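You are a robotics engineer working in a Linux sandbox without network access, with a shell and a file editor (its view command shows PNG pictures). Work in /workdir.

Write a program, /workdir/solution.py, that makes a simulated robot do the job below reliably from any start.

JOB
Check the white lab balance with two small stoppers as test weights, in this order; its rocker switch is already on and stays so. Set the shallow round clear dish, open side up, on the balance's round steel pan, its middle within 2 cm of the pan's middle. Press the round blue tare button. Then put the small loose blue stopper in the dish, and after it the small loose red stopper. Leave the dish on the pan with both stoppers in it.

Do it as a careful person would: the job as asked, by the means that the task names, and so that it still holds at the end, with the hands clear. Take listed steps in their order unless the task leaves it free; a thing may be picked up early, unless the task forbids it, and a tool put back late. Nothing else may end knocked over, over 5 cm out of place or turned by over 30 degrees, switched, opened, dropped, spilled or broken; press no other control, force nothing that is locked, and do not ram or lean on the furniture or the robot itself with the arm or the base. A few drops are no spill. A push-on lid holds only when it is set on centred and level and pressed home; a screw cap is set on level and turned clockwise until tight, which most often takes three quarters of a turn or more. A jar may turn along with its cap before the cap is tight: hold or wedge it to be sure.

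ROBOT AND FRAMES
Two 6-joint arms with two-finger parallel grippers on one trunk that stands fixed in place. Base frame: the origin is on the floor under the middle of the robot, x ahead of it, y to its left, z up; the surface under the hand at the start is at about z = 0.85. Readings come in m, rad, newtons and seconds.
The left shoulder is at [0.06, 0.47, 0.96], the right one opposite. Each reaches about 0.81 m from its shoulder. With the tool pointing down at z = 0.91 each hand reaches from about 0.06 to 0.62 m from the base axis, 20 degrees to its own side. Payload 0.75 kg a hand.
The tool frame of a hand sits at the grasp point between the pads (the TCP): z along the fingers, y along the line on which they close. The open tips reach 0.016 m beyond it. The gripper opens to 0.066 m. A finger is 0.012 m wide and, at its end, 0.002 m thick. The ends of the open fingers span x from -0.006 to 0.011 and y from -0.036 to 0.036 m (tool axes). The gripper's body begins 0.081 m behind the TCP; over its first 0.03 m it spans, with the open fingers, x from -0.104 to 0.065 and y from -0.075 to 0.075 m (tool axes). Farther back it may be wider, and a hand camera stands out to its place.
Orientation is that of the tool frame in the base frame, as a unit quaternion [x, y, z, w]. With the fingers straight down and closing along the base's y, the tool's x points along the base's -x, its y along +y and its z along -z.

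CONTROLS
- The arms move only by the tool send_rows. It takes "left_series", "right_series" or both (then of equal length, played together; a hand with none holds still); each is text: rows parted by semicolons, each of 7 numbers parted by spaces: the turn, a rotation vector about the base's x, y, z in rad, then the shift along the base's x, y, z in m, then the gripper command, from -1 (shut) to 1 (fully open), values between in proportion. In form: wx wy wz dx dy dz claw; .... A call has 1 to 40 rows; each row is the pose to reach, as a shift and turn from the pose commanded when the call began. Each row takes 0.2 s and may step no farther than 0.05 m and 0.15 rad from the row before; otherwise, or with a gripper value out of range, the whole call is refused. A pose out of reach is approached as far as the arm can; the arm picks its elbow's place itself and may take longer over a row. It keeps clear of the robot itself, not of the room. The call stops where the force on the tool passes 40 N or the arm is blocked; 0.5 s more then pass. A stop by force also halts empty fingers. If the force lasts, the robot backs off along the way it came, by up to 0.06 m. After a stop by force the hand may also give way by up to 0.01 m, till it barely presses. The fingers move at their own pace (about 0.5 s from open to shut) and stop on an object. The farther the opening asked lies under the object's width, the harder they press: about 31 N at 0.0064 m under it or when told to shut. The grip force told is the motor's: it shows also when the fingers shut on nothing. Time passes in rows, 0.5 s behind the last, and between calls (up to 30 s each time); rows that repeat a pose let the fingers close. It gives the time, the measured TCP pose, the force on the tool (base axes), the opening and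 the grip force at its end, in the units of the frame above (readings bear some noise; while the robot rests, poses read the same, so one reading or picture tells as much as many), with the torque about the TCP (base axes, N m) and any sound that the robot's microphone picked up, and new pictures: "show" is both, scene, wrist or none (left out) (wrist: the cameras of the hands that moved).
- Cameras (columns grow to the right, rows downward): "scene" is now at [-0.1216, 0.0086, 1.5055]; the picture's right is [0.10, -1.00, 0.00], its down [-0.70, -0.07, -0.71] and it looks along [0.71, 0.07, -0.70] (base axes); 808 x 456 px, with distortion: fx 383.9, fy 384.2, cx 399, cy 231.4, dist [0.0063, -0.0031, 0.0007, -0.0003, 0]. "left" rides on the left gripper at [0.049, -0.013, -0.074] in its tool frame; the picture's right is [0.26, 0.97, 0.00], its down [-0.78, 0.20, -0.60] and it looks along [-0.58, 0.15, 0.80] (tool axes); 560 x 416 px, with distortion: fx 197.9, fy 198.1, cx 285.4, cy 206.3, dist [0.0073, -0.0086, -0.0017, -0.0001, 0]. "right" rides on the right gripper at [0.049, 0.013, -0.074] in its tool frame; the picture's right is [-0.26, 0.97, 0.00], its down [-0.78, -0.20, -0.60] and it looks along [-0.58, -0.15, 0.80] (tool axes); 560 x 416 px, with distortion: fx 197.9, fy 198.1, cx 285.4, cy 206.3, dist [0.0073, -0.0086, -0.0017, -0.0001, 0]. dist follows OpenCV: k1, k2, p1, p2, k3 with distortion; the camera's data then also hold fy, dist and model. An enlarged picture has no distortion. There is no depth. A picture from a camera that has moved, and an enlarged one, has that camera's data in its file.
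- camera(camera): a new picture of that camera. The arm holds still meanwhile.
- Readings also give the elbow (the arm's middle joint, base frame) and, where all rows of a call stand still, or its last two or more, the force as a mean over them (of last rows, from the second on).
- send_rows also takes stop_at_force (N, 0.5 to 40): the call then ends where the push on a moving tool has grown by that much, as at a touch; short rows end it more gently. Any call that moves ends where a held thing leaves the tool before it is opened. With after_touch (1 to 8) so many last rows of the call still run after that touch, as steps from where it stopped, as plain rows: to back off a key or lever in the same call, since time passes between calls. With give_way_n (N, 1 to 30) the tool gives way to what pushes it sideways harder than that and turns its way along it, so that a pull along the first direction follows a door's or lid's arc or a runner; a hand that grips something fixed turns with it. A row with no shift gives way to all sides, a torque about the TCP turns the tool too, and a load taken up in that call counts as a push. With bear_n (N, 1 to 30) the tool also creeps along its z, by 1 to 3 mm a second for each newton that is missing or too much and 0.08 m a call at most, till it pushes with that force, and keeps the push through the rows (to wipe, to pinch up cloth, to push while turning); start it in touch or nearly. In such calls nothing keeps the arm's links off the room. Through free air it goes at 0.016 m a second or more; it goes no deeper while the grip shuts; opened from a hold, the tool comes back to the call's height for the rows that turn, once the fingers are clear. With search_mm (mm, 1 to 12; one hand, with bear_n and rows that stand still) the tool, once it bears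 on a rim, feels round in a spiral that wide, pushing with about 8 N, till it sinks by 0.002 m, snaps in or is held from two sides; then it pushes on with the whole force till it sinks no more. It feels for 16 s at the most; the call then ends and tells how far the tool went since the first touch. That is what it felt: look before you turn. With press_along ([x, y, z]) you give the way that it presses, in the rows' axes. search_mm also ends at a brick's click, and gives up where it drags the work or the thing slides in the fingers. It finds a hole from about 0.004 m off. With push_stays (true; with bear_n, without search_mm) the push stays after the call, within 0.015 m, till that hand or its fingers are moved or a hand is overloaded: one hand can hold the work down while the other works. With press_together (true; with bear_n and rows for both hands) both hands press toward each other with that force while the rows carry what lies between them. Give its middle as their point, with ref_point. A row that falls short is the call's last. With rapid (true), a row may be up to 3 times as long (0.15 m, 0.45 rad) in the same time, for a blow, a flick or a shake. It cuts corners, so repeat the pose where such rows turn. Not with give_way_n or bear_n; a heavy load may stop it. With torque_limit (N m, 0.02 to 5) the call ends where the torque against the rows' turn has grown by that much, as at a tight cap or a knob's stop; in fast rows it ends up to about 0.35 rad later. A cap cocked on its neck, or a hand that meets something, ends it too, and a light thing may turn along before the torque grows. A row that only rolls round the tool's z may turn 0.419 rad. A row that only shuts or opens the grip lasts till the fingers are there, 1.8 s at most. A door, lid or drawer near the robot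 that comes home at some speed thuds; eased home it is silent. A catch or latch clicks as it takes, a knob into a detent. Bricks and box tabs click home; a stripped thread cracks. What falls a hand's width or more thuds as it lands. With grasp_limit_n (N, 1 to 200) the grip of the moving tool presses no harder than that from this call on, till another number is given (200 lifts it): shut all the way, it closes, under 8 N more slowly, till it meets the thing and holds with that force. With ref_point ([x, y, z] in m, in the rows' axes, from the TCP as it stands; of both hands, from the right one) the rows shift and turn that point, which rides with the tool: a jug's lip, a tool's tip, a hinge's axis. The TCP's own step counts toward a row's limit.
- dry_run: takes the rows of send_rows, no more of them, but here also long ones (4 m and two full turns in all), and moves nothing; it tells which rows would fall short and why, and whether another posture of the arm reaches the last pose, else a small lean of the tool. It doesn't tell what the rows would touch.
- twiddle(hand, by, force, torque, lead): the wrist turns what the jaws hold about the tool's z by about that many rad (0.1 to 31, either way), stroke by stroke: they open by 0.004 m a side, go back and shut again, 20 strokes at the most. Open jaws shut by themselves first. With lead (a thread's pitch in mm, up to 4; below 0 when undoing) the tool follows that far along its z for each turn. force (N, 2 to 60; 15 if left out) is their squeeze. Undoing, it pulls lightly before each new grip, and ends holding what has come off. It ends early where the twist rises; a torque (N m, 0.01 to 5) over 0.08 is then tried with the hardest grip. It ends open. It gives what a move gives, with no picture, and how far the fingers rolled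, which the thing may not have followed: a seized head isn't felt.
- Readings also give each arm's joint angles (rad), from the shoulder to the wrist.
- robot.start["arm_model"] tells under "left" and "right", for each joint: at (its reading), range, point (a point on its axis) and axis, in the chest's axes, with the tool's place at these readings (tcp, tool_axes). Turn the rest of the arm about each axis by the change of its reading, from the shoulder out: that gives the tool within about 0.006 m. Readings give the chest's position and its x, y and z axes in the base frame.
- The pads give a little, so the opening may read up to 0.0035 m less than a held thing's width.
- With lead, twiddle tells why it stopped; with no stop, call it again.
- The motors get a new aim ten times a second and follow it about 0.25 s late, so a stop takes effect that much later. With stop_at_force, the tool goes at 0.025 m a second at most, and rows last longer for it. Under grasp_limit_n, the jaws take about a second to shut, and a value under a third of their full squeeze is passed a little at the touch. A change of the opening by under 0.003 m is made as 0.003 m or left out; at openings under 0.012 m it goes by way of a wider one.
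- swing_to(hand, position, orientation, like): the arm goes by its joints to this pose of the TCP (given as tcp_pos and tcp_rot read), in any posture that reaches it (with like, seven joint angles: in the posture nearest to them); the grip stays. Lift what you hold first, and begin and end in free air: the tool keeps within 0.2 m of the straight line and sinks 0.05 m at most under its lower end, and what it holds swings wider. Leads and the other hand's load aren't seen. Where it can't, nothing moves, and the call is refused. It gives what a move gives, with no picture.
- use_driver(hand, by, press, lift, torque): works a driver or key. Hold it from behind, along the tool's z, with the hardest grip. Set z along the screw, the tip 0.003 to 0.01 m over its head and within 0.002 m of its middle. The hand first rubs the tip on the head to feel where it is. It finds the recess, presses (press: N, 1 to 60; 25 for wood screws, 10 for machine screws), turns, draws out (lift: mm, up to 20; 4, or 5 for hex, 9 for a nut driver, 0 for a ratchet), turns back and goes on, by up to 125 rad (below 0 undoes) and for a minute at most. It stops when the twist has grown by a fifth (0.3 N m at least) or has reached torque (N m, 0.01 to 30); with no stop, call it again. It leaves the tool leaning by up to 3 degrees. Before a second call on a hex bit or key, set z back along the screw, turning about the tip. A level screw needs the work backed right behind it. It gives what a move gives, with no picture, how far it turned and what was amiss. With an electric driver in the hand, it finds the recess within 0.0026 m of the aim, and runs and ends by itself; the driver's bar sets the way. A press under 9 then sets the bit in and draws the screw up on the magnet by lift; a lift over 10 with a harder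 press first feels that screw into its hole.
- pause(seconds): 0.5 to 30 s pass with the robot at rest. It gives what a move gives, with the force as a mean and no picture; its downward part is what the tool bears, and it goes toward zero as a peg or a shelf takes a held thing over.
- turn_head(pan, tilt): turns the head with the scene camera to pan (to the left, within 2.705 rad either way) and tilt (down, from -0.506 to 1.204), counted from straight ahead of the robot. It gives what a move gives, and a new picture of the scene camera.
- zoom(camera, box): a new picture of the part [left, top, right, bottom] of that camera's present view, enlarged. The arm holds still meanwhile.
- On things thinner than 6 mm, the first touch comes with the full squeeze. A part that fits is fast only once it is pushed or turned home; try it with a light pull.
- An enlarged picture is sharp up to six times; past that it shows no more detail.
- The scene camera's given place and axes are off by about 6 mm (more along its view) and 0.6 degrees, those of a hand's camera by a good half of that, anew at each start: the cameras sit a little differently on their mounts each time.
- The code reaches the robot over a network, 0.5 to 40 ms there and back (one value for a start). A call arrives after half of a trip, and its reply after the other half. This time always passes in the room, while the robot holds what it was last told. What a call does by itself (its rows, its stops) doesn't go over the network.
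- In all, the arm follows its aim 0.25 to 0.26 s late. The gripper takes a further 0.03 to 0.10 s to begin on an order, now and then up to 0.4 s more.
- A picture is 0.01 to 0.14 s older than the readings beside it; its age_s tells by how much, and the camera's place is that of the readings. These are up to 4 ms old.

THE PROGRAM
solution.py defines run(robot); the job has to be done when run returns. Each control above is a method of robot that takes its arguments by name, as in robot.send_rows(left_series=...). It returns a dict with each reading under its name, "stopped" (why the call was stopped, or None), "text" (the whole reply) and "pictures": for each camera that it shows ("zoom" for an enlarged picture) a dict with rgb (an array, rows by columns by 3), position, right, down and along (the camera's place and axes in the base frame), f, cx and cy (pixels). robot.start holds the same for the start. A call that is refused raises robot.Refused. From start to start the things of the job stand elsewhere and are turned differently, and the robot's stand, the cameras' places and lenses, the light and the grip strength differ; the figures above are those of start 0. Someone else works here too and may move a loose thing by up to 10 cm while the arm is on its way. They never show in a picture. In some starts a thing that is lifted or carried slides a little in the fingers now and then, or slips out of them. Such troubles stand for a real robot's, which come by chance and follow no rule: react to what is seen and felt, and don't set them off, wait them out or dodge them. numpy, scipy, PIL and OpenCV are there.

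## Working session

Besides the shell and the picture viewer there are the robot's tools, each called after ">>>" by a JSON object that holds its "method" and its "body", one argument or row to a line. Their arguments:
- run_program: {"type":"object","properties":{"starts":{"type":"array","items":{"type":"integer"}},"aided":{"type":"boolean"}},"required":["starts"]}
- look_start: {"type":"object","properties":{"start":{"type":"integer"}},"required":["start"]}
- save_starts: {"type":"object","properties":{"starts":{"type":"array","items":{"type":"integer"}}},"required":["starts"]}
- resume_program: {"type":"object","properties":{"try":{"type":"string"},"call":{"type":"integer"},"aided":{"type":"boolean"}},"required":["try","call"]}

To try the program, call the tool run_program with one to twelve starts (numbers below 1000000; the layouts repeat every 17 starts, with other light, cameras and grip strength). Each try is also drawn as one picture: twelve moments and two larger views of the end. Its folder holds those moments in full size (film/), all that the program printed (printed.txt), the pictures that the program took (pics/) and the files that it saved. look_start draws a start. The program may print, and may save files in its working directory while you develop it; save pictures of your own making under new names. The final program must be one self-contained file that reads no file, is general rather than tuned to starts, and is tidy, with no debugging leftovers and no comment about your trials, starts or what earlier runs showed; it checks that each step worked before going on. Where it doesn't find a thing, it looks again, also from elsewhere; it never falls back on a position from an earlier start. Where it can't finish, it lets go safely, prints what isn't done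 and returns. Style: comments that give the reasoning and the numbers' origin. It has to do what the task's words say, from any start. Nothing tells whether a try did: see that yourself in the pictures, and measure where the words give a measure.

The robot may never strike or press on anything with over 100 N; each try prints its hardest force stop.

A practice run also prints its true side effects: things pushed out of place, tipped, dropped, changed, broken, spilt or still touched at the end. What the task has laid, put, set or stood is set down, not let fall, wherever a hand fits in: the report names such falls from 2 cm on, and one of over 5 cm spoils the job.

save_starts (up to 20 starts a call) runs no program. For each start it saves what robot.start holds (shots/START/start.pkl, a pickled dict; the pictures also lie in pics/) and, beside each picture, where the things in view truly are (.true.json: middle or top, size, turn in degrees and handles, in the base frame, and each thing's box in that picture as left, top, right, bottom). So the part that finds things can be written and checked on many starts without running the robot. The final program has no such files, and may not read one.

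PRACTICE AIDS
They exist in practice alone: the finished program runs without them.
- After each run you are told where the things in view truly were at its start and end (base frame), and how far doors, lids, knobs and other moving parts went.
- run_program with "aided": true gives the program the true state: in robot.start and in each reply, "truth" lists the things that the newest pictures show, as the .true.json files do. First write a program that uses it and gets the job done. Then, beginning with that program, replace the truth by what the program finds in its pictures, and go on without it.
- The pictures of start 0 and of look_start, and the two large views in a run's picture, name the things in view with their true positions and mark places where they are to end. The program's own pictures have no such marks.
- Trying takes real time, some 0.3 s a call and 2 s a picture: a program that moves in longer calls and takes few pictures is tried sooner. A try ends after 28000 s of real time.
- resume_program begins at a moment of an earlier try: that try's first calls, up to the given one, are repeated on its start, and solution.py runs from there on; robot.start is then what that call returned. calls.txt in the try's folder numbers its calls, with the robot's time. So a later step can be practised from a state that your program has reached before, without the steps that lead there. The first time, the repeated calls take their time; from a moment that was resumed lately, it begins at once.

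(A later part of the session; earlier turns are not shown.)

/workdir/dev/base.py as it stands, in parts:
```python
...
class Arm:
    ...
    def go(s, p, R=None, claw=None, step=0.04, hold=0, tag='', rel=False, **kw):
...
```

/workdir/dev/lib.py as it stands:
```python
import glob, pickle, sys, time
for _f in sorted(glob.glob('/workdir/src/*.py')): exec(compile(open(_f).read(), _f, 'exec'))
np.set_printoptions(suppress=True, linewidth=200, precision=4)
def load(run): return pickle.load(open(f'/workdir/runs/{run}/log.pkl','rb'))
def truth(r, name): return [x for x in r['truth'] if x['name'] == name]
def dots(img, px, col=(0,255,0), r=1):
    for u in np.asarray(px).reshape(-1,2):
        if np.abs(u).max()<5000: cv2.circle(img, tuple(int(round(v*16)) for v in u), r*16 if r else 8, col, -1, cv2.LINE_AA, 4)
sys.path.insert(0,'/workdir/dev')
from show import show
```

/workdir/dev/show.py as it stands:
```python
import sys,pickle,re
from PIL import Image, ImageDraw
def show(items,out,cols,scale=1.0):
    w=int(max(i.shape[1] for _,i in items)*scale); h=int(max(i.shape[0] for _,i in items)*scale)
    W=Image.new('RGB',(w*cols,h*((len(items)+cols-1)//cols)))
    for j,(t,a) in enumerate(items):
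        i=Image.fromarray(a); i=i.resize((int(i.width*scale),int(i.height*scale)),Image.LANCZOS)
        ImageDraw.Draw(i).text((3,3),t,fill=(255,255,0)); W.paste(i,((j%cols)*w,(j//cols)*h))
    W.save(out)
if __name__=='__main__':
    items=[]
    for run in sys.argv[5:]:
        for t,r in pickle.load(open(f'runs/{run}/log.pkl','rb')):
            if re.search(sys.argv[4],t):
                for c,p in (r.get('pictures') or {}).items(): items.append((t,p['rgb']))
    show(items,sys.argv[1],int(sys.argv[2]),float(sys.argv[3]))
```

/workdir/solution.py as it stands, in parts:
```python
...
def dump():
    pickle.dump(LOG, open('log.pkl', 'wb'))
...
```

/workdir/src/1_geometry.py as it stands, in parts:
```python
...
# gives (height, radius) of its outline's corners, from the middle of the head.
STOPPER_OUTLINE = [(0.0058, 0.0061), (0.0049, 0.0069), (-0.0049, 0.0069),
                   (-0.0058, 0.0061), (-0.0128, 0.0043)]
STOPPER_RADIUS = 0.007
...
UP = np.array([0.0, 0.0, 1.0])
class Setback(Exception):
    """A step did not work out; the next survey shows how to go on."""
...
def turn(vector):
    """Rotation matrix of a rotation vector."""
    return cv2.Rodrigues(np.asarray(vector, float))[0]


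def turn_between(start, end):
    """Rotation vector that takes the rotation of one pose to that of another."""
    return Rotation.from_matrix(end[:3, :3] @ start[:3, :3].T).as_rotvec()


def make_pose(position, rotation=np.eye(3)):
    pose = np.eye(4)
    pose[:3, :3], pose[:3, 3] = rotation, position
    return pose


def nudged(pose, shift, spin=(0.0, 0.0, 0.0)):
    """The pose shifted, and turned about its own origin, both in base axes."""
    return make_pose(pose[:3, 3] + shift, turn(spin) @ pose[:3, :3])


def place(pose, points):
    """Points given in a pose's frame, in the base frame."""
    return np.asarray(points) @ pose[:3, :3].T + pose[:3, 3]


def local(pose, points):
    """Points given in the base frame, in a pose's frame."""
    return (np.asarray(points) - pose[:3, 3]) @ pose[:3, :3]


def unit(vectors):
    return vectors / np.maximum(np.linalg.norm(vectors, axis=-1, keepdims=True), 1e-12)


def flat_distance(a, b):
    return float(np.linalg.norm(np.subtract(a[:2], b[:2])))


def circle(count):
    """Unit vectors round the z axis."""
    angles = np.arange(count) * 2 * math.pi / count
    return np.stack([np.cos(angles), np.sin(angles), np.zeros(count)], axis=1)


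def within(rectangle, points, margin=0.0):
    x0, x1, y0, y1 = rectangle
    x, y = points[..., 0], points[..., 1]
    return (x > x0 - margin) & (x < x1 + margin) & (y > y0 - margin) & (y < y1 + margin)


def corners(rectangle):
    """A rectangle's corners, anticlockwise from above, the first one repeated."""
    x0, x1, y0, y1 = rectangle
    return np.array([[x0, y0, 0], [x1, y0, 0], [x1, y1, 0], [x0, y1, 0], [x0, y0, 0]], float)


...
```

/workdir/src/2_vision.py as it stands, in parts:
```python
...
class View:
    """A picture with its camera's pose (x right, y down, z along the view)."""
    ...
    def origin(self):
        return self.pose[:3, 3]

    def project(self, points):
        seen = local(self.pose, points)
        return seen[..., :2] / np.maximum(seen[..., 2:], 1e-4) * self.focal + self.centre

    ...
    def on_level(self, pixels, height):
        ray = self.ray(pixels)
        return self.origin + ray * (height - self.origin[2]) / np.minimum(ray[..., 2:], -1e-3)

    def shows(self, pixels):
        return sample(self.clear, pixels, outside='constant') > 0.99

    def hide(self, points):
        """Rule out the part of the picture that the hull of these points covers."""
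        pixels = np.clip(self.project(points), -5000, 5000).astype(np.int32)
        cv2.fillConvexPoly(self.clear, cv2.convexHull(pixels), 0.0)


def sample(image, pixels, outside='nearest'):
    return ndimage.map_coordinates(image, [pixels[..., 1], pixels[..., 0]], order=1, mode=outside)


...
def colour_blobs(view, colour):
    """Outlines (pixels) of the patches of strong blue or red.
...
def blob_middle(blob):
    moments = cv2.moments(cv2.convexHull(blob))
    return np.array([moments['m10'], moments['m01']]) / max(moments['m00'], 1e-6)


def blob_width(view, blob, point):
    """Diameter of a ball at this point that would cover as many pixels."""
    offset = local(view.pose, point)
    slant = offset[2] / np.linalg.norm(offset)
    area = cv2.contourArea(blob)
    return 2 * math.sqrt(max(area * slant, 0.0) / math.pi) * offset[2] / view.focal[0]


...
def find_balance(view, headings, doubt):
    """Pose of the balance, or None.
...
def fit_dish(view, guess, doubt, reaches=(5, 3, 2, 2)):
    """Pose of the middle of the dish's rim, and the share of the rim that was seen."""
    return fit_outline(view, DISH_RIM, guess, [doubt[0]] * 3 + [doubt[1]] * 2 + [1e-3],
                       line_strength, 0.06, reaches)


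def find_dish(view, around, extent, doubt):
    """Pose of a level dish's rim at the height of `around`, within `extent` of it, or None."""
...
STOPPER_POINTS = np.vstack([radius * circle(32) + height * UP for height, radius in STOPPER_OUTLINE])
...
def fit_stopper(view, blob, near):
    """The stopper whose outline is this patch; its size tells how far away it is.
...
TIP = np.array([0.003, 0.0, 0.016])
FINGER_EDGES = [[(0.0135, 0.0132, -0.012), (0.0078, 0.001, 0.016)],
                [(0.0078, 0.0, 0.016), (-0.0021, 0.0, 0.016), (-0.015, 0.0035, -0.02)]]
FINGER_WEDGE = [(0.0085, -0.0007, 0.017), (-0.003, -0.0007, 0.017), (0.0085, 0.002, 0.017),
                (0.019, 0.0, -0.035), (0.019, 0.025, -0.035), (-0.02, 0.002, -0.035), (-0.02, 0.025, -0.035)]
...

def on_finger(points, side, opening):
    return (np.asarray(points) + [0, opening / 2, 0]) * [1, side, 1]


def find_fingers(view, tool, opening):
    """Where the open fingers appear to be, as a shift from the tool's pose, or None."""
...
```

```bash
cd /workdir; python - <<'E'
s=open('src/1_geometry.py').read()
s=s.replace("""[(0.0058, 0.0061), (0.0049, 0.0069), (-0.0049, 0.0069),
                   (-0.0058, 0.0061), (-0.0128, 0.0043)]""","""[(0.006, 0.0063), (0.0051, 0.00715), (-0.0051, 0.00715),
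                   (-0.006, 0.0063), (-0.0132, 0.0045)]""")
open('src/1_geometry.py','w').write(s)
s=open('src/2_vision.py').read()
old=s[s.index('FINGER_WEDGE = '):s.index('def on_finger')]
new='''# Two convex pieces that enclose a finger: its pointed end, and its root.
FINGER_PIECES = [[(0.0085, -0.0005, 0.0167), (-0.003, -0.0005, 0.0167), (0.0085, 0.0018, 0.0167),
                  (0.0145, 0.001, -0.012), (0.0145, 0.0145, -0.012),
                  (-0.02, 0.002, -0.035), (-0.02, 0.025, -0.035)],
                 [(0.0145, 0.001, -0.012), (0.0145, 0.0145, -0.012), (-0.013, 0.001, -0.012)]
                 + [(x, y, z) for x, z in ((0.017, -0.03), (0.02, -0.068), (-0.04, -0.068))
                    for y in (0.002, 0.034)]]


'''
s=s.replace(old,new)
open('src/2_vision.py','w').write(s)
E
cat > src/3_arm.py <<'E'
# ---------------------------------------------------------------- the arms

OPEN = 0.066                # full opening of the gripper

# Friction lets a joint rest this far to either side of its command (shoulder to wrist;
# measured by going back and forth). At the tool that makes 2 cm of lost motion.
PLAY = np.array([0.003, 0.016, 0.010, 0.003, 0.006, 0.003])

# The true hand differs from its readings as if each joint read wrong by a fixed angle
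# and the whole arm stood a little elsewhere. These are the usual sizes of those errors.
ERROR_SIZES = np.array([0.025, 0.035, 0.035, 0.06, 0.04, 0.04, 0.006, 0.006, 0.008])


def hand_rotation(heading, lean):
    """Fingers down and closing across the heading, their tips leant towards it."""
    return turn(heading * UP) @ turn([0.0, -lean, 0.0]) @ np.diag([-1.0, 1.0, -1.0])


def tool_pose(tip, rotation):
    """The pose that puts the point between the fingertips at this place."""
    return make_pose(tip - rotation @ TIP, rotation)


def drawn_back(pose, distance):
    return nudged(pose, -distance * pose[:3, 2])


class Arm:
    """One arm. All poses given and returned are true ones, as far as they are known."""

    def __init__(self, robot, hand):
        self.robot, self.hand = robot, hand
        model = robot.start['arm_model'][hand]
        chest = make_pose(robot.start['chest position'], np.transpose(robot.start['chest axes']))
        self.used = np.linalg.norm(model['axis'], axis=1) > 0.5     # one of the seven is a dummy
        self.axes = unit(np.array(model['axis'])[self.used] @ chest[:3, :3].T)
        self.pivots = place(chest, model['point'])[self.used]
        self.model_joints = np.array(model['at'])[self.used]
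        self.limits = np.array(model['range'])[self.used]
        tool_axes = Rotation.from_matrix(np.transpose(model['tool_axes'])).as_matrix()
        self.model_tool = chest @ make_pose(model['tcp'], tool_axes)
        self.reading = robot.start
        self.opening = self.width               # as commanded
        self.slack = np.zeros(6)                # command less reading, within the play
        self.camera_shift = None                # of the camera on its mount, in tool axes
        # A Kalman filter holds the nine errors and the place of the thing being watched.
        self.belief = np.zeros(12)
        self.doubt = np.diag(np.r_[ERROR_SIZES, 1.0, 1.0, 1.0] ** 2)

    @property
    def joints(self):
        return np.array(self.reading[self.hand + '_joint angles'])[self.used]

    @property
    def width(self):
        return self.reading[self.hand + '_width']

    @property
    def force(self):
        return np.array(self.reading[self.hand + '_wrist_force'])

    @property
    def pose(self):
        return nudged(self.chain(self.joints + self.belief[:6])[0], self.belief[6:9])

    @property
    def tip(self):
        return place(self.pose, TIP)

    # -- kinematics

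    def chain(self, joints):
        """The tool's pose at these joint angles, and its Jacobian (shift, turn)."""
        moved, axes, pivots = np.eye(4), [], []
        for axis, pivot, angle in zip(self.axes, self.pivots, joints - self.model_joints):
            axes.append(moved[:3, :3] @ axis)
            pivots.append(place(moved, pivot))
            rotation = turn(axis * angle)
            moved = moved @ make_pose(pivot - rotation @ pivot, rotation)
        pose = moved @ self.model_tool
        return pose, np.hstack([np.cross(axes, pose[:3, 3] - pivots), axes]).T

    def solve(self, goal, joints):
        """Joint readings near these that put the tool at the goal, or None."""
        goal, joints = nudged(goal, -self.belief[6:9]), joints + self.belief[:6]
        for _ in range(25):
            pose, slopes = self.chain(joints)
            miss = np.r_[goal[:3, 3] - pose[:3, 3], turn_between(pose, goal)]
            if np.abs(miss).max() < 2e-5:
                return joints - self.belief[:6]
            step = np.linalg.solve(slopes.T @ slopes + 1e-6 * np.eye(6), slopes.T @ miss)
            joints = joints + step * min(1.0, 0.4 / np.abs(step).max())
        return None

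    def heading_to(self, point):
        return math.atan2(point[1] - self.pivots[0][1], point[0] - self.pivots[0][0])

    def margin(self, goal):
        """How far (rad) the joints stay from stops and awkward postures at the goal.

        With the elbow within 0.45 rad of straight or the wrist within 0.3, a small
        step of the tool takes a big one of the joints. Below zero means don't go.
        """
        shoulder = self.heading_to(goal[:3, 3]) * self.axes[0][2]
        joints = self.solve(goal, np.array([shoulder, 0.6, 1.4, 0.0, 0.9, shoulder]))
        if joints is None:
            return -1.0
        to_stops = np.minimum(joints - self.limits[:, 0], self.limits[:, 1] - joints).min()
        return min(to_stops - 0.08, joints[2] - 0.45, joints[4] - 0.3, 1.5 - abs(joints[3]))

    # -- moving

    def send(self, commands, **options):
        """Lead the command through these joint angles; returns why it stopped, or None."""
        before = self.joints
        start = self.chain(before + self.slack)[0]
        rows = [np.zeros(6)]
        for command in commands:
            pose = self.chain(command)[0]
            row = np.r_[turn_between(start, pose), pose[:3, 3] - start[:3, 3]]
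            step = row - rows[-1]                       # a row may span 0.15 rad and 0.05 m
            parts = 1 + int(max(np.linalg.norm(step[:3]) / 0.145, np.linalg.norm(step[3:]) / 0.048))
            rows.extend(np.linspace(rows[-1], row, parts + 1)[1:])
        claw = min(1.0, 2 * self.opening / OPEN - 1)
        series = '; '.join(' '.join(f'{value:.5f}' for value in (*row, claw)) for row in rows[1:])
        try:
            self.reading = self.robot.send_rows(**{self.hand + '_series': series}, **options)
        except self.robot.Refused as refusal:
            raise Setback(f'the {self.hand} arm refused a move ({refusal})') from refusal
        stopped = self.reading['stopped']
        self.slack = np.zeros(6) if stopped else np.clip(commands[-1] - self.joints, -PLAY, PLAY)
        return stopped

    def move(self, goal, pace=0.022):
        """Go straight to the goal, gently at both ends, at `pace` a row on average."""
        start = self.pose
        shift, spin = goal[:3, 3] - start[:3, 3], turn_between(start, goal)
        count = 2 + int(max(np.linalg.norm(shift) / pace, np.linalg.norm(spin) / 0.08))
        if count > 24:                                  # leaves room within a call's 40 rows
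            self.move(nudged(start, shift / 2, spin / 2), pace)
            self.move(goal, pace)
            return
        joints, slack, commands = self.joints, self.slack, []
        for part in (1 - np.cos(np.linspace(0, math.pi, count + 1)[1:])) / 2:
            following = self.solve(nudged(start, part * shift, part * spin), joints)
            if following is None:
                raise Setback(f'the way is out of the {self.hand} arm\'s reach')
            # Each joint's command runs ahead of it by the play, in the way it is going.
            slack = np.where(np.abs(following - joints) > 2e-4, np.sign(following - joints) * PLAY, slack)
            joints = following
            commands.append(joints + slack)
        stopped = self.send(commands)
        if stopped:
            raise Setback(f'the {self.hand} arm was stopped ({stopped})')

    def settle(self, goal, tolerance=0.001, pace=0.012):
        """Move and correct until the fingertips are at the goal; returns what is missing."""
        for _ in range(3):
            self.move(goal, pace)
            miss = np.linalg.norm(self.tip - place(goal, TIP))
            if miss < tolerance:
                break
        return miss

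    def set_opening(self, opening, **options):
        self.opening = opening
        self.send([self.joints + self.slack] * 3, **options)

    # -- seeing

    def look(self, points):
        """An enlarged view of the hand camera that takes in these points."""
        reading_pose = make_pose(self.reading[self.hand + '_tcp_pos'],
                                 Rotation.from_quat(self.reading[self.hand + '_tcp_rot']).as_matrix())
        correction = self.pose @ make_pose(0.0 if self.camera_shift is None else self.camera_shift)
        whole = self.whole_view
        whole.pose = correction @ self.mount
        view = zoom_on(self.robot, self.hand, whole, points)
        view.pose = correction @ np.linalg.inv(reading_pose) @ view.pose
        if self.camera_shift is not None:
            for side, piece in itertools.product((-1, 1), FINGER_PIECES):
                view.hide(place(self.pose, on_finger(piece, side, self.width)))
        return view

    def learn(self, view, seen, height, turn_doubt=None, heading=0.0, new=False):
        """Correct the arm's errors by a sighting; returns the thing's corrected pose.

        seen is the pose that the view shows, height the known height of its origin.
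        With turn_doubt (about x, y, z) the thing is known to be level, at this heading.
        Its place is compared with the last sighting, unless it is new or was moved.
        """
        tool, slopes = self.pose, self.chain(self.joints + self.belief[:6])[1]
        point, ray = seen[:3, 3], seen[:3, 3] - view.origin
        # The errors drift with posture and load: a tenth of their size between looks.
        self.doubt[:9, :9] += np.diag((0.1 * ERROR_SIZES) ** 2)
        effect = np.zeros((6, 12))
        effect[:3, :6] = slopes[:3] + np.cross(slopes[3:].T, point - tool[:3, 3]).T
        effect[:3, 6:] = np.hstack([np.eye(3), -np.eye(3)])
        effect[3:, :6] = slopes[3:]
        # A picture gives the direction to about 0.5 mm, the distance to about 1.5 %.
        noise = np.diag(np.r_[[0.0005] * 3, turn_doubt or [10.0] * 3] ** 2)
        noise[:3, :3] += np.outer(ray, ray) * 0.015 ** 2
        jump = point - self.belief[9:]
        expected = (effect @ self.doubt @ effect.T + noise)[:3, :3]
        if new or jump @ np.linalg.solve(expected, jump) > 25:      # five standard deviations
            self.belief[9:] = point[0], point[1], height
            self.doubt[9:], self.doubt[:, 9:] = 0.0, 0.0
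            self.doubt[9:, 9:] = np.diag([0.1, 0.1, 0.001]) ** 2
        miss = np.r_[point - self.belief[9:], turn_between(make_pose(0.0, turn(heading * UP)), seen)]
        gain = self.doubt @ effect.T @ np.linalg.inv(effect @ self.doubt @ effect.T + noise)
        self.belief -= gain @ miss
        self.doubt -= gain @ effect @ self.doubt
        return make_pose(self.belief[9:], (self.pose @ np.linalg.inv(tool) @ seen)[:3, :3])
E
```

```text
(no output)
```

```bash
cd /workdir; python - <<'E'
s=open('src/3_arm.py').read()
s=s.replace("""        self.reading = robot.start
        self.opening""","""        self.reading = robot.start
        self.eye = View(robot.start['pictures'][hand])
        self.mount = np.linalg.inv(self.read_pose) @ self.eye.pose
        self.opening""")
s=s.replace("""    @property
    def pose(self):
""","""    @property
    def read_pose(self):
        rotation = Rotation.from_quat(self.reading[self.hand + '_tcp_rot']).as_matrix()
        return make_pose(self.reading[self.hand + '_tcp_pos'], rotation)

    @property
    def pose(self):
""")
old=s[s.index("        reading_pose = make_pose"):s.index("        if self.camera_shift is not None:")]
s=s.replace(old,"""        carrier = self.pose @ make_pose(0.0 if self.camera_shift is None else self.camera_shift)
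        self.eye.pose = carrier @ self.mount
        view = enlarge(self.robot, self.hand, self.eye, points)
        view.pose = carrier @ np.linalg.inv(self.read_pose) @ view.pose
""")
s=s.replace("""    def send(self, commands, **options):
        \"\"\"Lead the command through these joint angles; returns why it stopped, or None.\"\"\"
        before = self.joints
        start = self.chain(before + self.slack)[0]
""","""    def send(self, commands, touching=False, **options):
        \"\"\"Lead the arm's command through these joint angles.\"\"\"
        start = self.chain(self.joints + self.slack)[0]
""")
s=s.replace("""        stopped = self.reading['stopped']
        self.slack = np.zeros(6) if stopped else np.clip(commands[-1] - self.joints, -PLAY, PLAY)
        return stopped

    def move(self, goal, pace=0.022):""","""        if self.reading['stopped']:
            self.slack = np.zeros(6)
            raise Setback(f'the {self.hand} arm was stopped ({self.reading["stopped"]})')
        # In free air, any lag beyond the play is sag that the next move need not undo.
        lag = commands[-1] - self.joints
        self.slack = lag if touching else np.clip(lag, -PLAY, PLAY)

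    def move(self, goal, pace=0.022, touching=False):""")
s=s.replace("""        stopped = self.send(commands)
        if stopped:
            raise Setback(f'the {self.hand} arm was stopped ({stopped})')
""","""        self.send(commands, touching)
""")
s=s.replace("""    def set_opening(self, opening, **options):
        self.opening = opening
        self.send([self.joints + self.slack] * 3, **options)
""","""    def push_down(self, distance):
        \"\"\"Command the tool down by this much; returns by how much it was held back.

        The arm gives about 3 mm for each newton, so this is a gentle push. The command
        is then taken back to where the tool is, so that letting go makes it not jump.
        \"\"\"
        goal = nudged(self.pose, -distance * UP)
        self.move(goal, pace=0.003, touching=True)
        held_back = self.tip[2] - place(goal, TIP)[2]
        self.send([self.joints])
        return held_back

    def set_opening(self, opening, **options):
        self.opening = opening
        self.send([self.joints + self.slack] * 3, **options)
""")
s=s.replace("""    def learn(self, view""","""    def locate_camera(self):
        \"\"\"Find how the camera sits, from where it sees the open fingers against the bench.\"\"\"
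        side = np.sign(self.pivots[0][1])
        self.set_opening(OPEN)
        for x, y in ((0.3, 0.3), (0.27, 0.2), (0.3, 0.38)):
            spot = np.array([x, side * y, BENCH + 0.15])
            self.move(make_pose(spot, hand_rotation(self.heading_to(spot), 0.0)))
            edges = [on_finger(line, finger, self.width) for line in FINGER_EDGES for finger in (-1, 1)]
            view = self.look(place(self.pose, np.vstack(edges) * [1.5, 1.3, 1.2]))
            shift = find_fingers(view, self.pose, self.width)
            if shift is not None:
                self.camera_shift = -shift
                return
        raise Setback(f'the {self.hand} camera does not show its fingers')

    def learn(self, view""")
open('src/3_arm.py','w').write(s)

s=open('src/2_vision.py').read()
s=s.replace("""def sample(image""","""def enlarge(robot, camera, whole, points):
    \"\"\"A new picture of the part of a camera's whole view that holds these points.\"\"\"
    pixels = np.clip(whole.project(points), 0, whole.size)
    low, high = pixels.min(axis=0), pixels.max(axis=0)
    half = whole.size / 2 * np.clip(((high - low) / whole.size).max(), 1 / 6, 1)    # sharp up to 6 times
    middle = np.clip((low + high) / 2, half, whole.size - half)
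    box = [round(value) for value in (*(middle - half), *(middle + half))]
    return View(robot.zoom(camera=camera, box=box)['pictures']['zoom'])


def sample(image""",1)
open('src/2_vision.py','w').write(s)
E
cat > src/4_scene.py <<'E'
# ---------------------------------------------------------------- the survey

# Pan and tilt of the head: the usual view of the bench first, then two others.
HEAD_POSES = [(0.1, 0.85), (0.5, 0.75), (-0.4, 0.85)]
# Two enlarged parts of the head camera's 808 x 456 picture; they overlap by 3 cm of bench.
TILES = [(150, 130, 494, 324), (440, 150, 784, 344)]
HEAD_DOUBT = (0.01, 0.02)       # how far its pose may be off: shift, turn


def around(point, radius):
    """Points that enclose a level disc."""
    return point + radius * circle(12)


class Scene:
    """What the head camera shows. It errs by up to 2 cm, but alike for nearby things."""

    def __init__(self, robot):
        self.views, self.balance, self.dish, self.stoppers = [], None, None, {}
        for pan, tilt in HEAD_POSES:
            whole = View(robot.turn_head(pan=pan, tilt=tilt)['pictures']['scene'])
            views = [View(robot.zoom(camera='scene', box=list(box))['pictures']['zoom']) for box in TILES]
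            self.views += views
            self.seek_balance(views)
            if self.balance is None:
                continue
            views.insert(0, enlarge(robot, 'scene', whole, around(self.pan, 0.1)))
            self.seek_dish(views)
            for colour in ('blue', 'red'):
                self.seek_stopper(views, colour)
            if self.dish is not None and len(self.stoppers) == 2:
                break

    @property
    def pan(self):
        return place(self.balance, PAN_TOP)

    @property
    def dish_on_pan(self):
        """The job allows 20 mm; 5 of them are kept for the error of the measurement."""
        return self.dish is not None and flat_distance(self.dish[:3, 3], self.pan) < 0.015

    def in_dish(self, colour):
        return (colour in self.stoppers and self.dish is not None
                and flat_distance(self.stoppers[colour].pose[:3, 3], self.dish[:3, 3]) < DISH_RADIUS - 0.003)

    def support(self, points):
        """Height of the surface under these points: pan, balance or bench."""
        spots = local(self.balance, points)
        on_pan = np.linalg.norm(spots[..., :2] - PAN_TOP[:2], axis=-1) < PAN_RADIUS
        return np.where(on_pan, self.pan[2], np.where(within(BODY, spots), BALANCE_TOP, BENCH))

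    def among_instruments(self, points):
        """The other instruments stand in a row to the right; their knobs reach 12 mm farther forward."""
        spots = local(self.balance, points)
        return (spots[..., 0] > BODY[0] - 0.012) & (spots[..., 1] < BODY[2] - 0.02)

    def seek_balance(self, views):
        for view in views:
            seen = find_balance(view, np.arange(-0.6, 0.61, 0.1), HEAD_DOUBT) if self.balance is None else None
            if seen is not None:
                origin = view.on_level(view.project(seen[:3, 3]), BALANCE_TOP)
                self.balance = make_pose(origin, turn(math.atan2(seen[1, 0], seen[0, 0]) * UP))

    def seek_dish(self, views):
        """On the pan first, then on the bench in each tile."""
        for view in views:
            if self.dish is not None:
                return
            if view is views[0]:
                middle, extent = self.pan + DISH_HEIGHT * UP, 0.08
            else:
                middle, extent = view.on_level(view.size / 2, BENCH + DISH_HEIGHT), 0.32
            seen = find_dish(view, middle, extent, HEAD_DOUBT)
            if seen is not None:
                self.dish = make_pose(view.on_level(view.project(seen[:3, 3]), middle[2]))

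    def seek_stopper(self, views, colour):
        """The patch that best has a stopper's size and outline and is no part of an instrument."""
        if colour in self.stoppers:
            return
        found = []
        for view in views:
            button = view.project(place(self.balance, BUTTON_TOP))
            for blob in colour_blobs(view, colour):
                middle = blob_middle(blob)
                for level in (self.pan[2], BALANCE_TOP, BENCH):
                    point = view.on_level(middle, level + 0.011)
                    if self.support(point) >= level:
                        break
                if (self.among_instruments(point - [0.02, 0, 0]) or not 0.012 < blob_width(view, blob, point) < 0.021
                        or cv2.pointPolygonTest(blob, tuple(button), True) > -1):
                    continue
                stopper = fit_stopper(view, blob, point)
                stopper.pose[:3, 3] = view.on_level(view.project(stopper.pose[:3, 3]), level + stopper.depth)
                found.append(stopper)
        best = min(found, key=lambda stopper: stopper.misfit, default=None)
        if best is not None and best.misfit < 0.0005:
            self.stoppers[colour] = best


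# ---------------------------------------------------------------- room for the hand

def hand_points(opening):
    """Points on the edges of both fingers and of the gripper's body, in the tool's frame."""
    body = list(itertools.product((-0.104, 0.065), (-0.075, 0.075), (-0.081, -0.111)))
    pieces = [on_finger(piece, side, opening) for side in (-1, 1) for piece in FINGER_PIECES] + [body]
    return np.vstack([np.linspace(a, b, 7) for piece in pieces for a, b in itertools.combinations(piece, 2)])


class Terrain:
    """A height map of everything in the hand's way, the thing to be gripped left out."""

    CELL, CORNER, SHAPE = 0.002, np.array([0.1, -0.6]), (350, 600)
    GAPS = (0.0, 0.002, 0.004, 0.006, 0.008, 0.012, 0.016, 0.03, 0.05)

    def __init__(self, scene, without):
        cells = np.stack(np.indices(self.SHAPE), axis=-1) * self.CELL + self.CORNER
        ground = np.dstack([cells, np.full(self.SHAPE, BENCH)])
        heights = scene.support(ground)

        def raise_ring(middle, inner, outer, top):
            distance = np.linalg.norm(cells - middle[:2], axis=-1)
            ring = (distance >= inner) & (distance <= outer)
            heights[ring] = np.maximum(heights[ring], top)

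        # Sharp edges on the plain bench are things that lie there, like the thermometer.
        # Dish and stoppers are cut out of the pictures and put in by their own shapes.
        shapes = [place(stopper.pose, 1.6 * STOPPER_POINTS) for stopper in scene.stoppers.values()]
        if scene.dish is not None:
            shapes.append(np.vstack([around(scene.dish[:3, 3] + rise * UP, DISH_RADIUS + 0.007)
                                     for rise in (0.0, -DISH_HEIGHT)]))
        for view in scene.views:
            for shape in shapes:
                view.hide(shape)
            pixels = view.project(ground)
            edges = sample(ndimage.gaussian_gradient_magnitude(view.light, 1.0), pixels) > 0.04
            heights[edges & view.shows(pixels) & (heights == BENCH)] = BENCH + 0.012
        heights[scene.among_instruments(ground)] = BENCH + 0.125         # the tallest of them
        for control in ([0.0, 0.0, 0.0], [0.0, -0.031, 0.0]):            # tare button, rocker switch
            raise_ring(place(scene.balance, control), 0.0, 0.013, BALANCE_TOP + 0.01)
        if scene.dish is not None and without != 'dish':
            raise_ring(scene.dish[:3, 3], DISH_RADIUS - 0.002, DISH_RADIUS + 0.001, scene.dish[2, 3])
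        for colour, stopper in scene.stoppers.items():
            if colour != without:
                raise_ring(stopper.pose[:3, 3], 0.0, 0.013 if stopper.lying else 0.008, stopper.pose[2, 3] + 0.008)
        # The same map with everything widened by each gap in turn.
        sizes = [2 * round(gap / self.CELL) + 1 for gap in self.GAPS]
        self.widened = np.array([cv2.dilate(heights.astype(np.float32),
                                            cv2.getStructuringElement(cv2.MORPH_ELLIPSE, (size, size)))
                                 for size in sizes])

    def gap(self, points):
        """How far the points stay sideways from anything that rises above them; below 0 if they don't."""
        cells = np.clip(np.round((points[:, :2] - self.CORNER) / self.CELL).astype(int), 0, np.array(self.SHAPE) - 1)
        free = (self.widened[:, cells[:, 0], cells[:, 1]] < points[:, 2]).all(axis=1)
        return self.GAPS[free.sum() - 1] if free.any() else -0.01


@dataclass
class Plan:
    pose: np.ndarray
    gap: float


def best_plan(arm, terrain, poses, opening):
    """Of the poses that the arm reaches, the one with most room round the hand, or None.

    More than 16 mm of room gains nothing; then the pose wins that leans least and
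    points most nearly away from the shoulder, as that keeps the wrist untwisted.
    """
    points = hand_points(opening)

    def merit(plan):
        natural = hand_rotation(arm.heading_to(plan.pose[:3, 3]), LEANS[0])
        return min(plan.gap, 0.016) - 0.002 * np.linalg.norm(turn_between(make_pose(0.0, natural), plan.pose))

    for plan in sorted((Plan(pose, terrain.gap(place(pose, points))) for pose in poses), key=merit, reverse=True):
        if arm.margin(plan.pose) > 0 and arm.margin(drawn_back(plan.pose, HOVER)) > 0:
            return plan
    return None
E
cat > src/5_job.py <<'E'
# ---------------------------------------------------------------- the job

# The fingers lean about their closing line, so the pads stay upright. Under 20 degrees
# the arm is nearly straight over the pan; over 35 the hand's camera nears the bench.
LEANS = np.radians([20, 25, 30, 35])
HEADINGS = np.radians(np.arange(-100, 101, 10))
HOVER = 0.09                # first look from here: clear of things even when 2 cm off
LIFT = 0.03                 # things are carried this low, so that a slip is a short fall
DISH_OPENING, STOPPER_OPENING = 0.026, 0.036        # each leaves 11 mm to either side


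def dish_grips(dish):
    """Poses that pinch the dish's wall, the tips 9 mm under the rim."""
    for heading, lean, side in itertools.product(HEADINGS, LEANS[:2], (1, -1)):
        rotation = hand_rotation(heading, lean)
        yield tool_pose(dish[:3, 3] + side * DISH_RADIUS * rotation[:, 1] - 0.009 * UP, rotation)


def stopper_grips(stopper):
    """Poses that take a stopper across its head, the tips at least 4 mm over the ground."""
    for heading, lean in itertools.product(HEADINGS, LEANS):
        rotation = hand_rotation(heading, lean)
        if abs(rotation[:, 1] @ stopper.pose[:3, 2]) < 0.3:
            past_middle = min(0.0075, stopper.depth - 0.004) / math.cos(lean)
            yield tool_pose(stopper.pose[:3, 3] + past_middle * rotation[:, 2], rotation)


def turned_copies(pose, held, target):
    """Poses that bring the held point to the target, turning the hand only about the vertical."""
    for angle in np.radians(np.arange(-180, 180, 10)):
        rotation = turn(angle * UP) @ pose[:3, :3]
        yield make_pose(target - rotation @ held, rotation)


class Job:

    def __init__(self, robot):
        self.robot = robot
        self.left, self.right = Arm(robot, 'left'), Arm(robot, 'right')
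        self.scene = None
        self.tared = False

    def survey(self):
        for arm in (self.left, self.right):
            self.park(arm)
        self.scene = Scene(self.robot)
        if self.scene.balance is None:
            raise Setback('the balance is not in sight')

    def park(self, arm):
        """Up over everything on the bench, then out of the head camera's view."""
        goal = make_pose([0.3, arm.pivots[0][1], BENCH + 0.3], hand_rotation(0.0, 0.0))
        if np.linalg.norm(arm.pose[:3, 3] - goal[:3, 3]) > 0.03:
            rise = BENCH + 0.17 - arm.tip[2]
            if rise > 0:
                arm.move(drawn_back(arm.pose, -rise / arm.pose[2, 2]))
            arm.move(goal, pace=0.03)

    # -- sightings by a hand's camera

    def sight_balance(self, arm):
        known = self.scene.balance
        heading = math.atan2(known[1, 0], known[0, 0])
        view = arm.look(place(known, corners(np.add(PANEL, [-0.04, 0.04, -0.04, 0.04]))))
        seen = find_balance(view, heading + np.arange(-0.21, 0.22, 0.07), (0.015, 0.07))
        if seen is None:
            raise Setback('the hand\'s camera does not show the balance')
        return arm.learn(view, seen, BALANCE_TOP, [0.006, 0.006, 0.02], heading, new=True)

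    def sight_dish(self, arm, expected, new):
        view = arm.look(around(expected, DISH_RADIUS + 0.03))
        seen = find_dish(view, expected, 0.035, (0.006, 0.03))
        if seen is None:
            raise Setback('the dish is not where it was')
        return arm.learn(view, seen, expected[2], [0.012, 0.012, 10.0], new=new)[:3, 3]

    def sight_stopper(self, arm, colour, expected, new):
        view = arm.look(around(expected, 0.045 if new else 0.02))
        distance = np.linalg.norm(expected - view.origin)
        found = []
        for blob in colour_blobs(view, colour):
            point = view.origin + distance * view.ray(blob_middle(blob))
            if 0.012 < blob_width(view, blob, point) < 0.023 and view.shows(blob).all():
                found.append(fit_stopper(view, blob, point))
        best = min(found, key=lambda stopper: stopper.misfit, default=None)
        if best is None or best.misfit > 0.0005:
            raise Setback(f'the {colour} stopper is not where it was')
        return arm.learn(view, best.pose, expected[2], new=new)[:3, 3]

    def over_button(self, arm, height):
        button = place(self.scene.balance, BUTTON_TOP)
        return tool_pose(button + height * UP, hand_rotation(arm.heading_to(button), LEANS[0]))

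    def prepare(self, arm):
        """Learn the errors of an arm before its first use."""
        if arm.camera_shift is None:
            arm.locate_camera()
        if arm is self.left and not arm.belief.any():
            arm.move(self.over_button(arm, HOVER))
            self.sight_balance(arm)

    # -- picking up, carrying, setting down

    def close_in(self, arm, grip, thing, opening, sight):
        """Bring the open fingers round a thing, along their length; returns where it is."""
        self.prepare(arm)
        arm.opening = opening
        hover = drawn_back(grip, HOVER)
        arm.move(nudged(hover, max(0.0, BENCH + 0.19 - hover[2, 3]) * UP))
        arm.move(hover)
        seen = sight(arm, thing, True)
        arm.settle(drawn_back(nudged(grip, seen - thing), 0.03), 0.003)
        expected, seen = seen, sight(arm, seen, False)
        if flat_distance(seen, expected) > 0.015:
            raise Setback('the thing was moved')
        if arm.settle(nudged(grip, seen - thing), pace=0.006) > 0.003:
            raise Setback('the fingers met something on their way down')
        return seen

    def carry_to_balance(self, arm, held, reach, stand):
        """Bring the held point, with a thing of this reach round it, to a pose over the balance.

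        It stays low along a lane in front of the instruments, and rises only before the balance.
        """
        balance = self.scene.balance
        start, end = local(balance, place(arm.pose, held)), local(balance, place(stand, held))
        lane = BODY[0] - reach - 0.055
        way = []
        if start[2] < end[2] - 0.03:
            if start[0] > lane:
                way.append(([lane, start[1], start[2]], arm.pose[:3, :3]))
            way += [([lane, end[1], start[2]], stand[:3, :3]), ([lane, end[1], end[2]], stand[:3, :3])]
        for point, rotation in way:
            arm.move(make_pose(place(balance, point) - rotation @ held, rotation))
        arm.move(stand)

    def set_down(self, arm, pose, opening):
        """Lower the held thing until it rests on what is under it, and let go."""
        arm.settle(nudged(pose, 0.006 * UP), 0.002, pace=0.008)
        if not any(arm.push_down(distance) > 0.0025 for distance in (0.011, 0.006, 0.006)):
            raise Setback('nothing was felt under the thing')
        arm.set_opening(opening)
        arm.move(drawn_back(arm.pose, 0.04), pace=0.008)

    # -- the steps

    def held_dish(self, arm, held):
        """The dish's pose in the tool's frame, looked for near the last one."""
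        guess = arm.pose @ held
        view = arm.look(around(guess[:3, 3], DISH_RADIUS + 0.015))
        pose, share = fit_dish(view, guess, (0.004, 0.1), (16, 10, 6, 3, 2, 2))
        if share < 0.5:
            raise Setback('the dish is not in the hand')
        return np.linalg.inv(arm.pose) @ pose

    def place_dish(self):
        arm, scene = self.left, self.scene
        if scene.dish is None:
            raise Setback('the dish is not in sight')
        self.tared = False
        plan = best_plan(arm, Terrain(scene, 'dish'), dish_grips(scene.dish), DISH_OPENING)
        if plan is None:
            raise Setback('the dish is out of reach')
        rim = self.close_in(arm, plan.pose, scene.dish[:3, 3], DISH_OPENING, self.sight_dish)
        arm.set_opening(0.0)
        held = np.linalg.inv(arm.pose) @ make_pose(rim)
        arm.move(nudged(arm.pose, LIFT * UP), pace=0.008)
        held = self.held_dish(arm, held)

        def levelled(point):
            natural = hand_rotation(arm.heading_to(scene.pan), LEANS[0])
            normal = natural @ held[:3, 2]
            rotation = turn(unit(np.cross(normal, UP)) * math.acos(min(1.0, normal[2]))) @ natural
            return make_pose(point - rotation @ held[:3, 3], rotation)

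        over = place(scene.balance, [0.0, PAN_TOP[1], PAN_TOP[2] + DISH_HEIGHT + LIFT])
        self.carry_to_balance(arm, held[:3, 3], DISH_RADIUS, levelled(over))
        rim = place(self.sight_balance(arm), PAN_TOP)
        rim[2] = scene.pan[2] + DISH_HEIGHT
        arm.move(levelled(rim + 0.02 * UP))
        held = self.held_dish(arm, held)
        self.set_down(arm, levelled(rim), 0.016)

    def press_tare(self):
        arm = self.left
        self.prepare(arm)
        arm.opening = 0.0
        arm.move(self.over_button(arm, HOVER))
        balance = self.sight_balance(arm)
        rotation = self.over_button(arm, 0.0)[:3, :3]
        arm.settle(tool_pose(place(balance, BUTTON_TOP) + 0.04 * UP, rotation), 0.003)
        button = place(self.sight_balance(arm), BUTTON_TOP)
        arm.settle(tool_pose(button + 0.008 * UP, rotation), pace=0.006)
        held_back = arm.push_down(0.028)
        arm.move(nudged(arm.pose, 0.04 * UP), pace=0.008)
        if held_back < 0.01:
            raise Setback('the tare button was not felt')
        self.tared = True

    def check_held(self, arm, colour):
        if not 0.008 < arm.width < 0.021:
            raise Setback(f'the {colour} stopper is not in the hand')

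    def pick_stopper(self, arm, colour, plan):
        """Returns the middle of its head in the tool's frame, and the hand's pose at the grip."""
        middle = self.close_in(arm, plan.pose, self.scene.stoppers[colour].pose[:3, 3], STOPPER_OPENING,
                               lambda arm, expected, new: self.sight_stopper(arm, colour, expected, new))
        arm.set_opening(0.0, grasp_limit_n=20)
        self.check_held(arm, colour)
        gripped = arm.pose
        arm.move(drawn_back(gripped, -LIFT / gripped[2, 2]), pace=0.008)
        self.check_held(arm, colour)
        return local(gripped, middle) * [1, 0, 1], gripped

    def hand_over(self, colour, plan, terrain):
        """The right arm, which cannot reach the pan, sets a stopper down where the left can take it."""
        arm, stopper = self.right, self.scene.stoppers[colour]
        spots = [np.array([x, y, BENCH + 0.004]) for x in np.arange(0.27, 0.39, 0.02) for y in np.arange(0.0, 0.15, 0.02)]
        spot = max(spots, key=lambda spot: terrain.gap(spot[None]) - 0.1 * flat_distance(spot, (0.31, 0.06)))
        spot[2] = BENCH + stopper.depth
        held, gripped = self.pick_stopper(arm, colour, plan)
        release = best_plan(arm, terrain, turned_copies(gripped, held, spot), STOPPER_OPENING)
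        if release is None:
            raise Setback('there is no place for the stopper that both arms reach')
        back = local(self.scene.balance, arm.tip)[0] - (BODY[0] - 0.06)
        if back > 0:
            arm.move(nudged(arm.pose, -back * self.scene.balance[:3, 0]))
        arm.move(nudged(release.pose, LIFT * UP))
        self.check_held(arm, colour)
        self.set_down(arm, release.pose, 0.03)

    def load(self, colour):
        arm, scene = self.left, self.scene
        if colour not in scene.stoppers:
            raise Setback(f'the {colour} stopper is not in sight')
        stopper, terrain = scene.stoppers[colour], Terrain(scene, colour)
        plan = best_plan(arm, terrain, stopper_grips(stopper), STOPPER_OPENING)
        if plan is None or plan.gap < 0.012:
            other = best_plan(self.right, terrain, stopper_grips(stopper), STOPPER_OPENING)
            if other is not None and (plan is None or other.gap > plan.gap + 0.003):
                self.hand_over(colour, other, terrain)
                return
        if plan is None:
            raise Setback(f'the {colour} stopper is out of reach')
        held, gripped = self.pick_stopper(arm, colour, plan)

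        # The first goes to the far side of the dish, the second across from it.
        rim = scene.dish[:3, 3]
        offset = 0.015 * turn(arm.heading_to(rim) * UP)[:, 0]
        for name, other in scene.stoppers.items():
            if name != colour and scene.in_dish(name):
                taken = (other.pose[:3, 3] - rim) * [1, 1, 0]
                offset = -unit(taken) * max(0.013, 0.026 - np.linalg.norm(taken))
        spot = rim + offset + (DISH_FLOOR + stopper.depth - DISH_HEIGHT) * UP
        release = best_plan(arm, terrain, turned_copies(gripped, held, spot), 0.026)
        if release is None:
            raise Setback('the dish is out of reach')
        self.carry_to_balance(arm, held, STOPPER_RADIUS, nudged(release.pose, 0.042 * UP))
        seen = self.sight_dish(arm, rim, True)
        self.check_held(arm, colour)
        self.set_down(arm, nudged(release.pose, seen - rim), 0.026)

    def undone(self):
        """The steps still to do, in their order, as (name, action)."""
        scene = self.scene
        steps = [('dish on the pan', scene.dish_on_pan, self.place_dish),
                 ('tare', self.tared, self.press_tare),
                 ('blue stopper in the dish', scene.in_dish('blue'), lambda: self.load('blue')),
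                 ('red stopper in the dish', scene.in_dish('red'), lambda: self.load('red'))]
        return [(name, action) for name, done, action in steps if not done]

    def let_go(self):
        for arm in (self.left, self.right):
            if arm.opening < 0.026:
                arm.set_opening(0.026)


def run(robot):
    job = Job(robot)
    for _ in range(8):
        try:
            job.survey()
            steps = job.undone()
            if not steps:
                print('Done.')
                return
            steps[0][1]()
        except Setback as trouble:
            print('Setback:', trouble)
            job.let_go()
E
cat > dev/hook.py <<'E'


# ================= development recorder (not part of the final program)
import pickle, time, traceback
np.set_printoptions(suppress=True, linewidth=200, precision=4)
_LOG, _VIEWS, _NOTES = [], [], []
def _note(*a):
    _NOTES.append('[%d %.0fs] ' % (len(_LOG), _T[0]) + ' '.join(str(x) for x in a))
_T = [0.0]
class _Robot:
    def __init__(s, robot):
        s._r = robot; s.start = robot.start; s.Refused = robot.Refused
        _LOG.append(('start', {}, dict(robot.start)))
    def __getattr__(s, name):
        f = getattr(s._r, name)
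        def call(**k):
            r = f(**k)
            _T[0] = r.get('time_s', _T[0]) if r.get('time_s') is not None else _T[0]
            _LOG.append((name, k, dict(r)))
            return r
        return call
def _mm(v): return np.round(np.asarray(v) * 1000, 1)
def _wrap(owner, name, report):
    f = getattr(owner, name) if not isinstance(owner, dict) else owner[name]
    def g(*a, **k):
        try:
            r = f(*a, **k)
        except Setback as e:
            _note(name, 'SETBACK', e); raise
        t = report(r, *a, **k)
        if t is not None: _note(name, *t)
        return r
    if isinstance(owner, dict): owner[name] = g
    else: setattr(owner, name, g)
def _sound(arm):
    t = arm.reading.get('text', '')
    return [l for l in t.splitlines() if 'sound' in l.lower() or 'hear' in l.lower()] or ''
_wrap(Arm, 'move', lambda r, a, goal, *x, **k: (a.hand[0], 'to', place(goal, TIP).round(3), 'err', _mm(a.tip - place(goal, TIP)), 'rot %.1f' % np.degrees(np.linalg.norm(turn_between(a.pose, goal))), 'F', a.force, 'w', a.width, _sound(a)))
_wrap(Arm, 'push_down', lambda r, a, d: ('held back', _mm(r), 'tip', a.tip.round(4), 'F', a.force, _sound(a)))
_wrap(Arm, 'set_opening', lambda r, a, o, **k: (o, 'w', a.width, 'grip', a.reading[a.hand + '_finger_force'], _sound(a)))
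_wrap(Arm, 'locate_camera', lambda r, a: (_mm(a.camera_shift),))
_wrap(Arm, 'look', lambda r, a, p: _VIEWS.append((len(_LOG) - 1, r.pose.copy(), a.pose.copy(), a.width)))
_wrap(Arm, 'learn', lambda r, a, view, seen, *x, **k: ('seen', seen[:3, 3].round(4), 'n', seen[:3, 2].round(3), '->', r[:3, 3].round(4), 'belief', np.round(a.belief[:9] * 1000).astype(int)))
_wrap(Job, 'held_dish', lambda r, j, a, h: (_mm(r[:3, 3]), 'was', _mm(h[:3, 3]), 'n', r[:3, 2].round(3), 'was', h[:3, 2].round(3)))
_wrap(Job, 'survey', lambda r, j: ('bal', j.scene.balance[:2, 3].round(4), 'dish', None if j.scene.dish is None else j.scene.dish[:3, 3].round(4), {c: (s.pose[:3, 3].round(4), round(float(s.misfit) * 1000, 2), bool(s.lying)) for c, s in j.scene.stoppers.items()}))
_wrap(globals(), 'best_plan', lambda r, a, *x: (a.hand, None) if r is None else (a.hand, 'gap', r.gap, 'heading %.0f lean %.0f' % (np.degrees(math.atan2(r.pose[1, 2], r.pose[0, 2])), np.degrees(math.acos(-r.pose[2, 2]))), 'margin %.2f' % a.margin(r.pose)))
_wrap(globals(), 'fit_stopper', lambda r, v, b, n: ('misfit %.2f' % (r.misfit * 1000), 'axis', r.pose[:3, 2].round(2)) if np.linalg.norm(v.origin - n) < 0.4 else None)
_run = run
def run(robot):
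    try:
        _run(_Robot(robot))
    except Exception:
        traceback.print_exc(); print(traceback.format_exc())
    finally:
        pickle.dump((_LOG, _VIEWS), open('log.pkl', 'wb'))
        open('notes.txt', 'w').write('\n'.join(_NOTES) + '\n')
E
cat > dev/build.sh <<'E'
#!/bin/bash
# usage: build.sh [final]
cd /workdir
python - "$1" <<'P'
import glob,sys
s='\n\n'.join(open(f).read().rstrip('\n')+'\n' for f in sorted(glob.glob('src/*.py')))
if sys.argv[1]!='final': s+=open('dev/hook.py').read()
compile(s,'solution.py','exec'); open('solution.py','w').write(s); print(len(s.splitlines()),'lines')
P
E
chmod +x dev/build.sh; dev/build.sh
cat > /tmp/t2.py <<'E'
exec(open('dev/lib.py').read())
log=load('004_start5')
w=View([r for t,r in log if t=='head'][0]['pictures']['scene'])
for P in ([0.42,0.2,0.86],[0.42,-0.25,0.86]): print(w.project(P))
for b in TILES:
    print(w.on_level(np.array([[b[0],b[1]],[b[2],b[1]],[b[2],b[3]],[b[0],b[3]]]),0.85).round(2).tolist())
E
python /tmp/t2.py
```

```text
1222 lines
[351.9185 231.5201]
[511.2108 243.7837]
[[0.9, 1.16, 0.85], [1.05, -0.27, 0.85], [0.18, -0.18, 0.85], [0.1, 0.61, 0.85]]
[[0.88, -0.05, 0.85], [1.01, -1.37, 0.85], [0.2, -0.81, 0.85], [0.12, -0.06, 0.85]]
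```

```bash
cd /workdir; python - <<'E'
s=open('src/4_scene.py').read()
old=s[s.index("# Pan and tilt of the head"):s.index("HEAD_DOUBT")]
s=s.replace(old,'''# The head looks at the bench before the left arm first, then to either side of that.
# Each time two overlapping discs of bench are enlarged: (middle, radius) at no pan.
HEAD_PANS, HEAD_TILT = (0.1, 0.45, -0.25), 0.85
TILES = [((0.44, 0.16, BENCH), 0.26), ((0.38, -0.2, BENCH), 0.24)]
''')
s=s.replace('''        for pan, tilt in HEAD_POSES:
            whole = View(robot.turn_head(pan=pan, tilt=tilt)['pictures']['scene'])
            views = [View(robot.zoom(camera='scene', box=list(box))['pictures']['zoom']) for box in TILES]
''','''        for pan in HEAD_PANS:
            whole = View(robot.turn_head(pan=pan, tilt=HEAD_TILT)['pictures']['scene'])
            views = [enlarge(robot, 'scene', whole, around(turn(pan * UP) @ middle, radius))
                     for middle, radius in TILES]
''')
s=s.replace("BENCH + DISH_HEIGHT), 0.32","BENCH + DISH_HEIGHT), 0.3")
open('src/4_scene.py','w').write(s)
E
dev/build.sh; wc -l src/*.py dev/hook.py
```

```text
1223 lines
  116 src/1_geometry.py
  331 src/2_vision.py
  244 src/3_arm.py
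  182 src/4_scene.py
  290 src/5_job.py
   56 dev/hook.py
 1219 total
```

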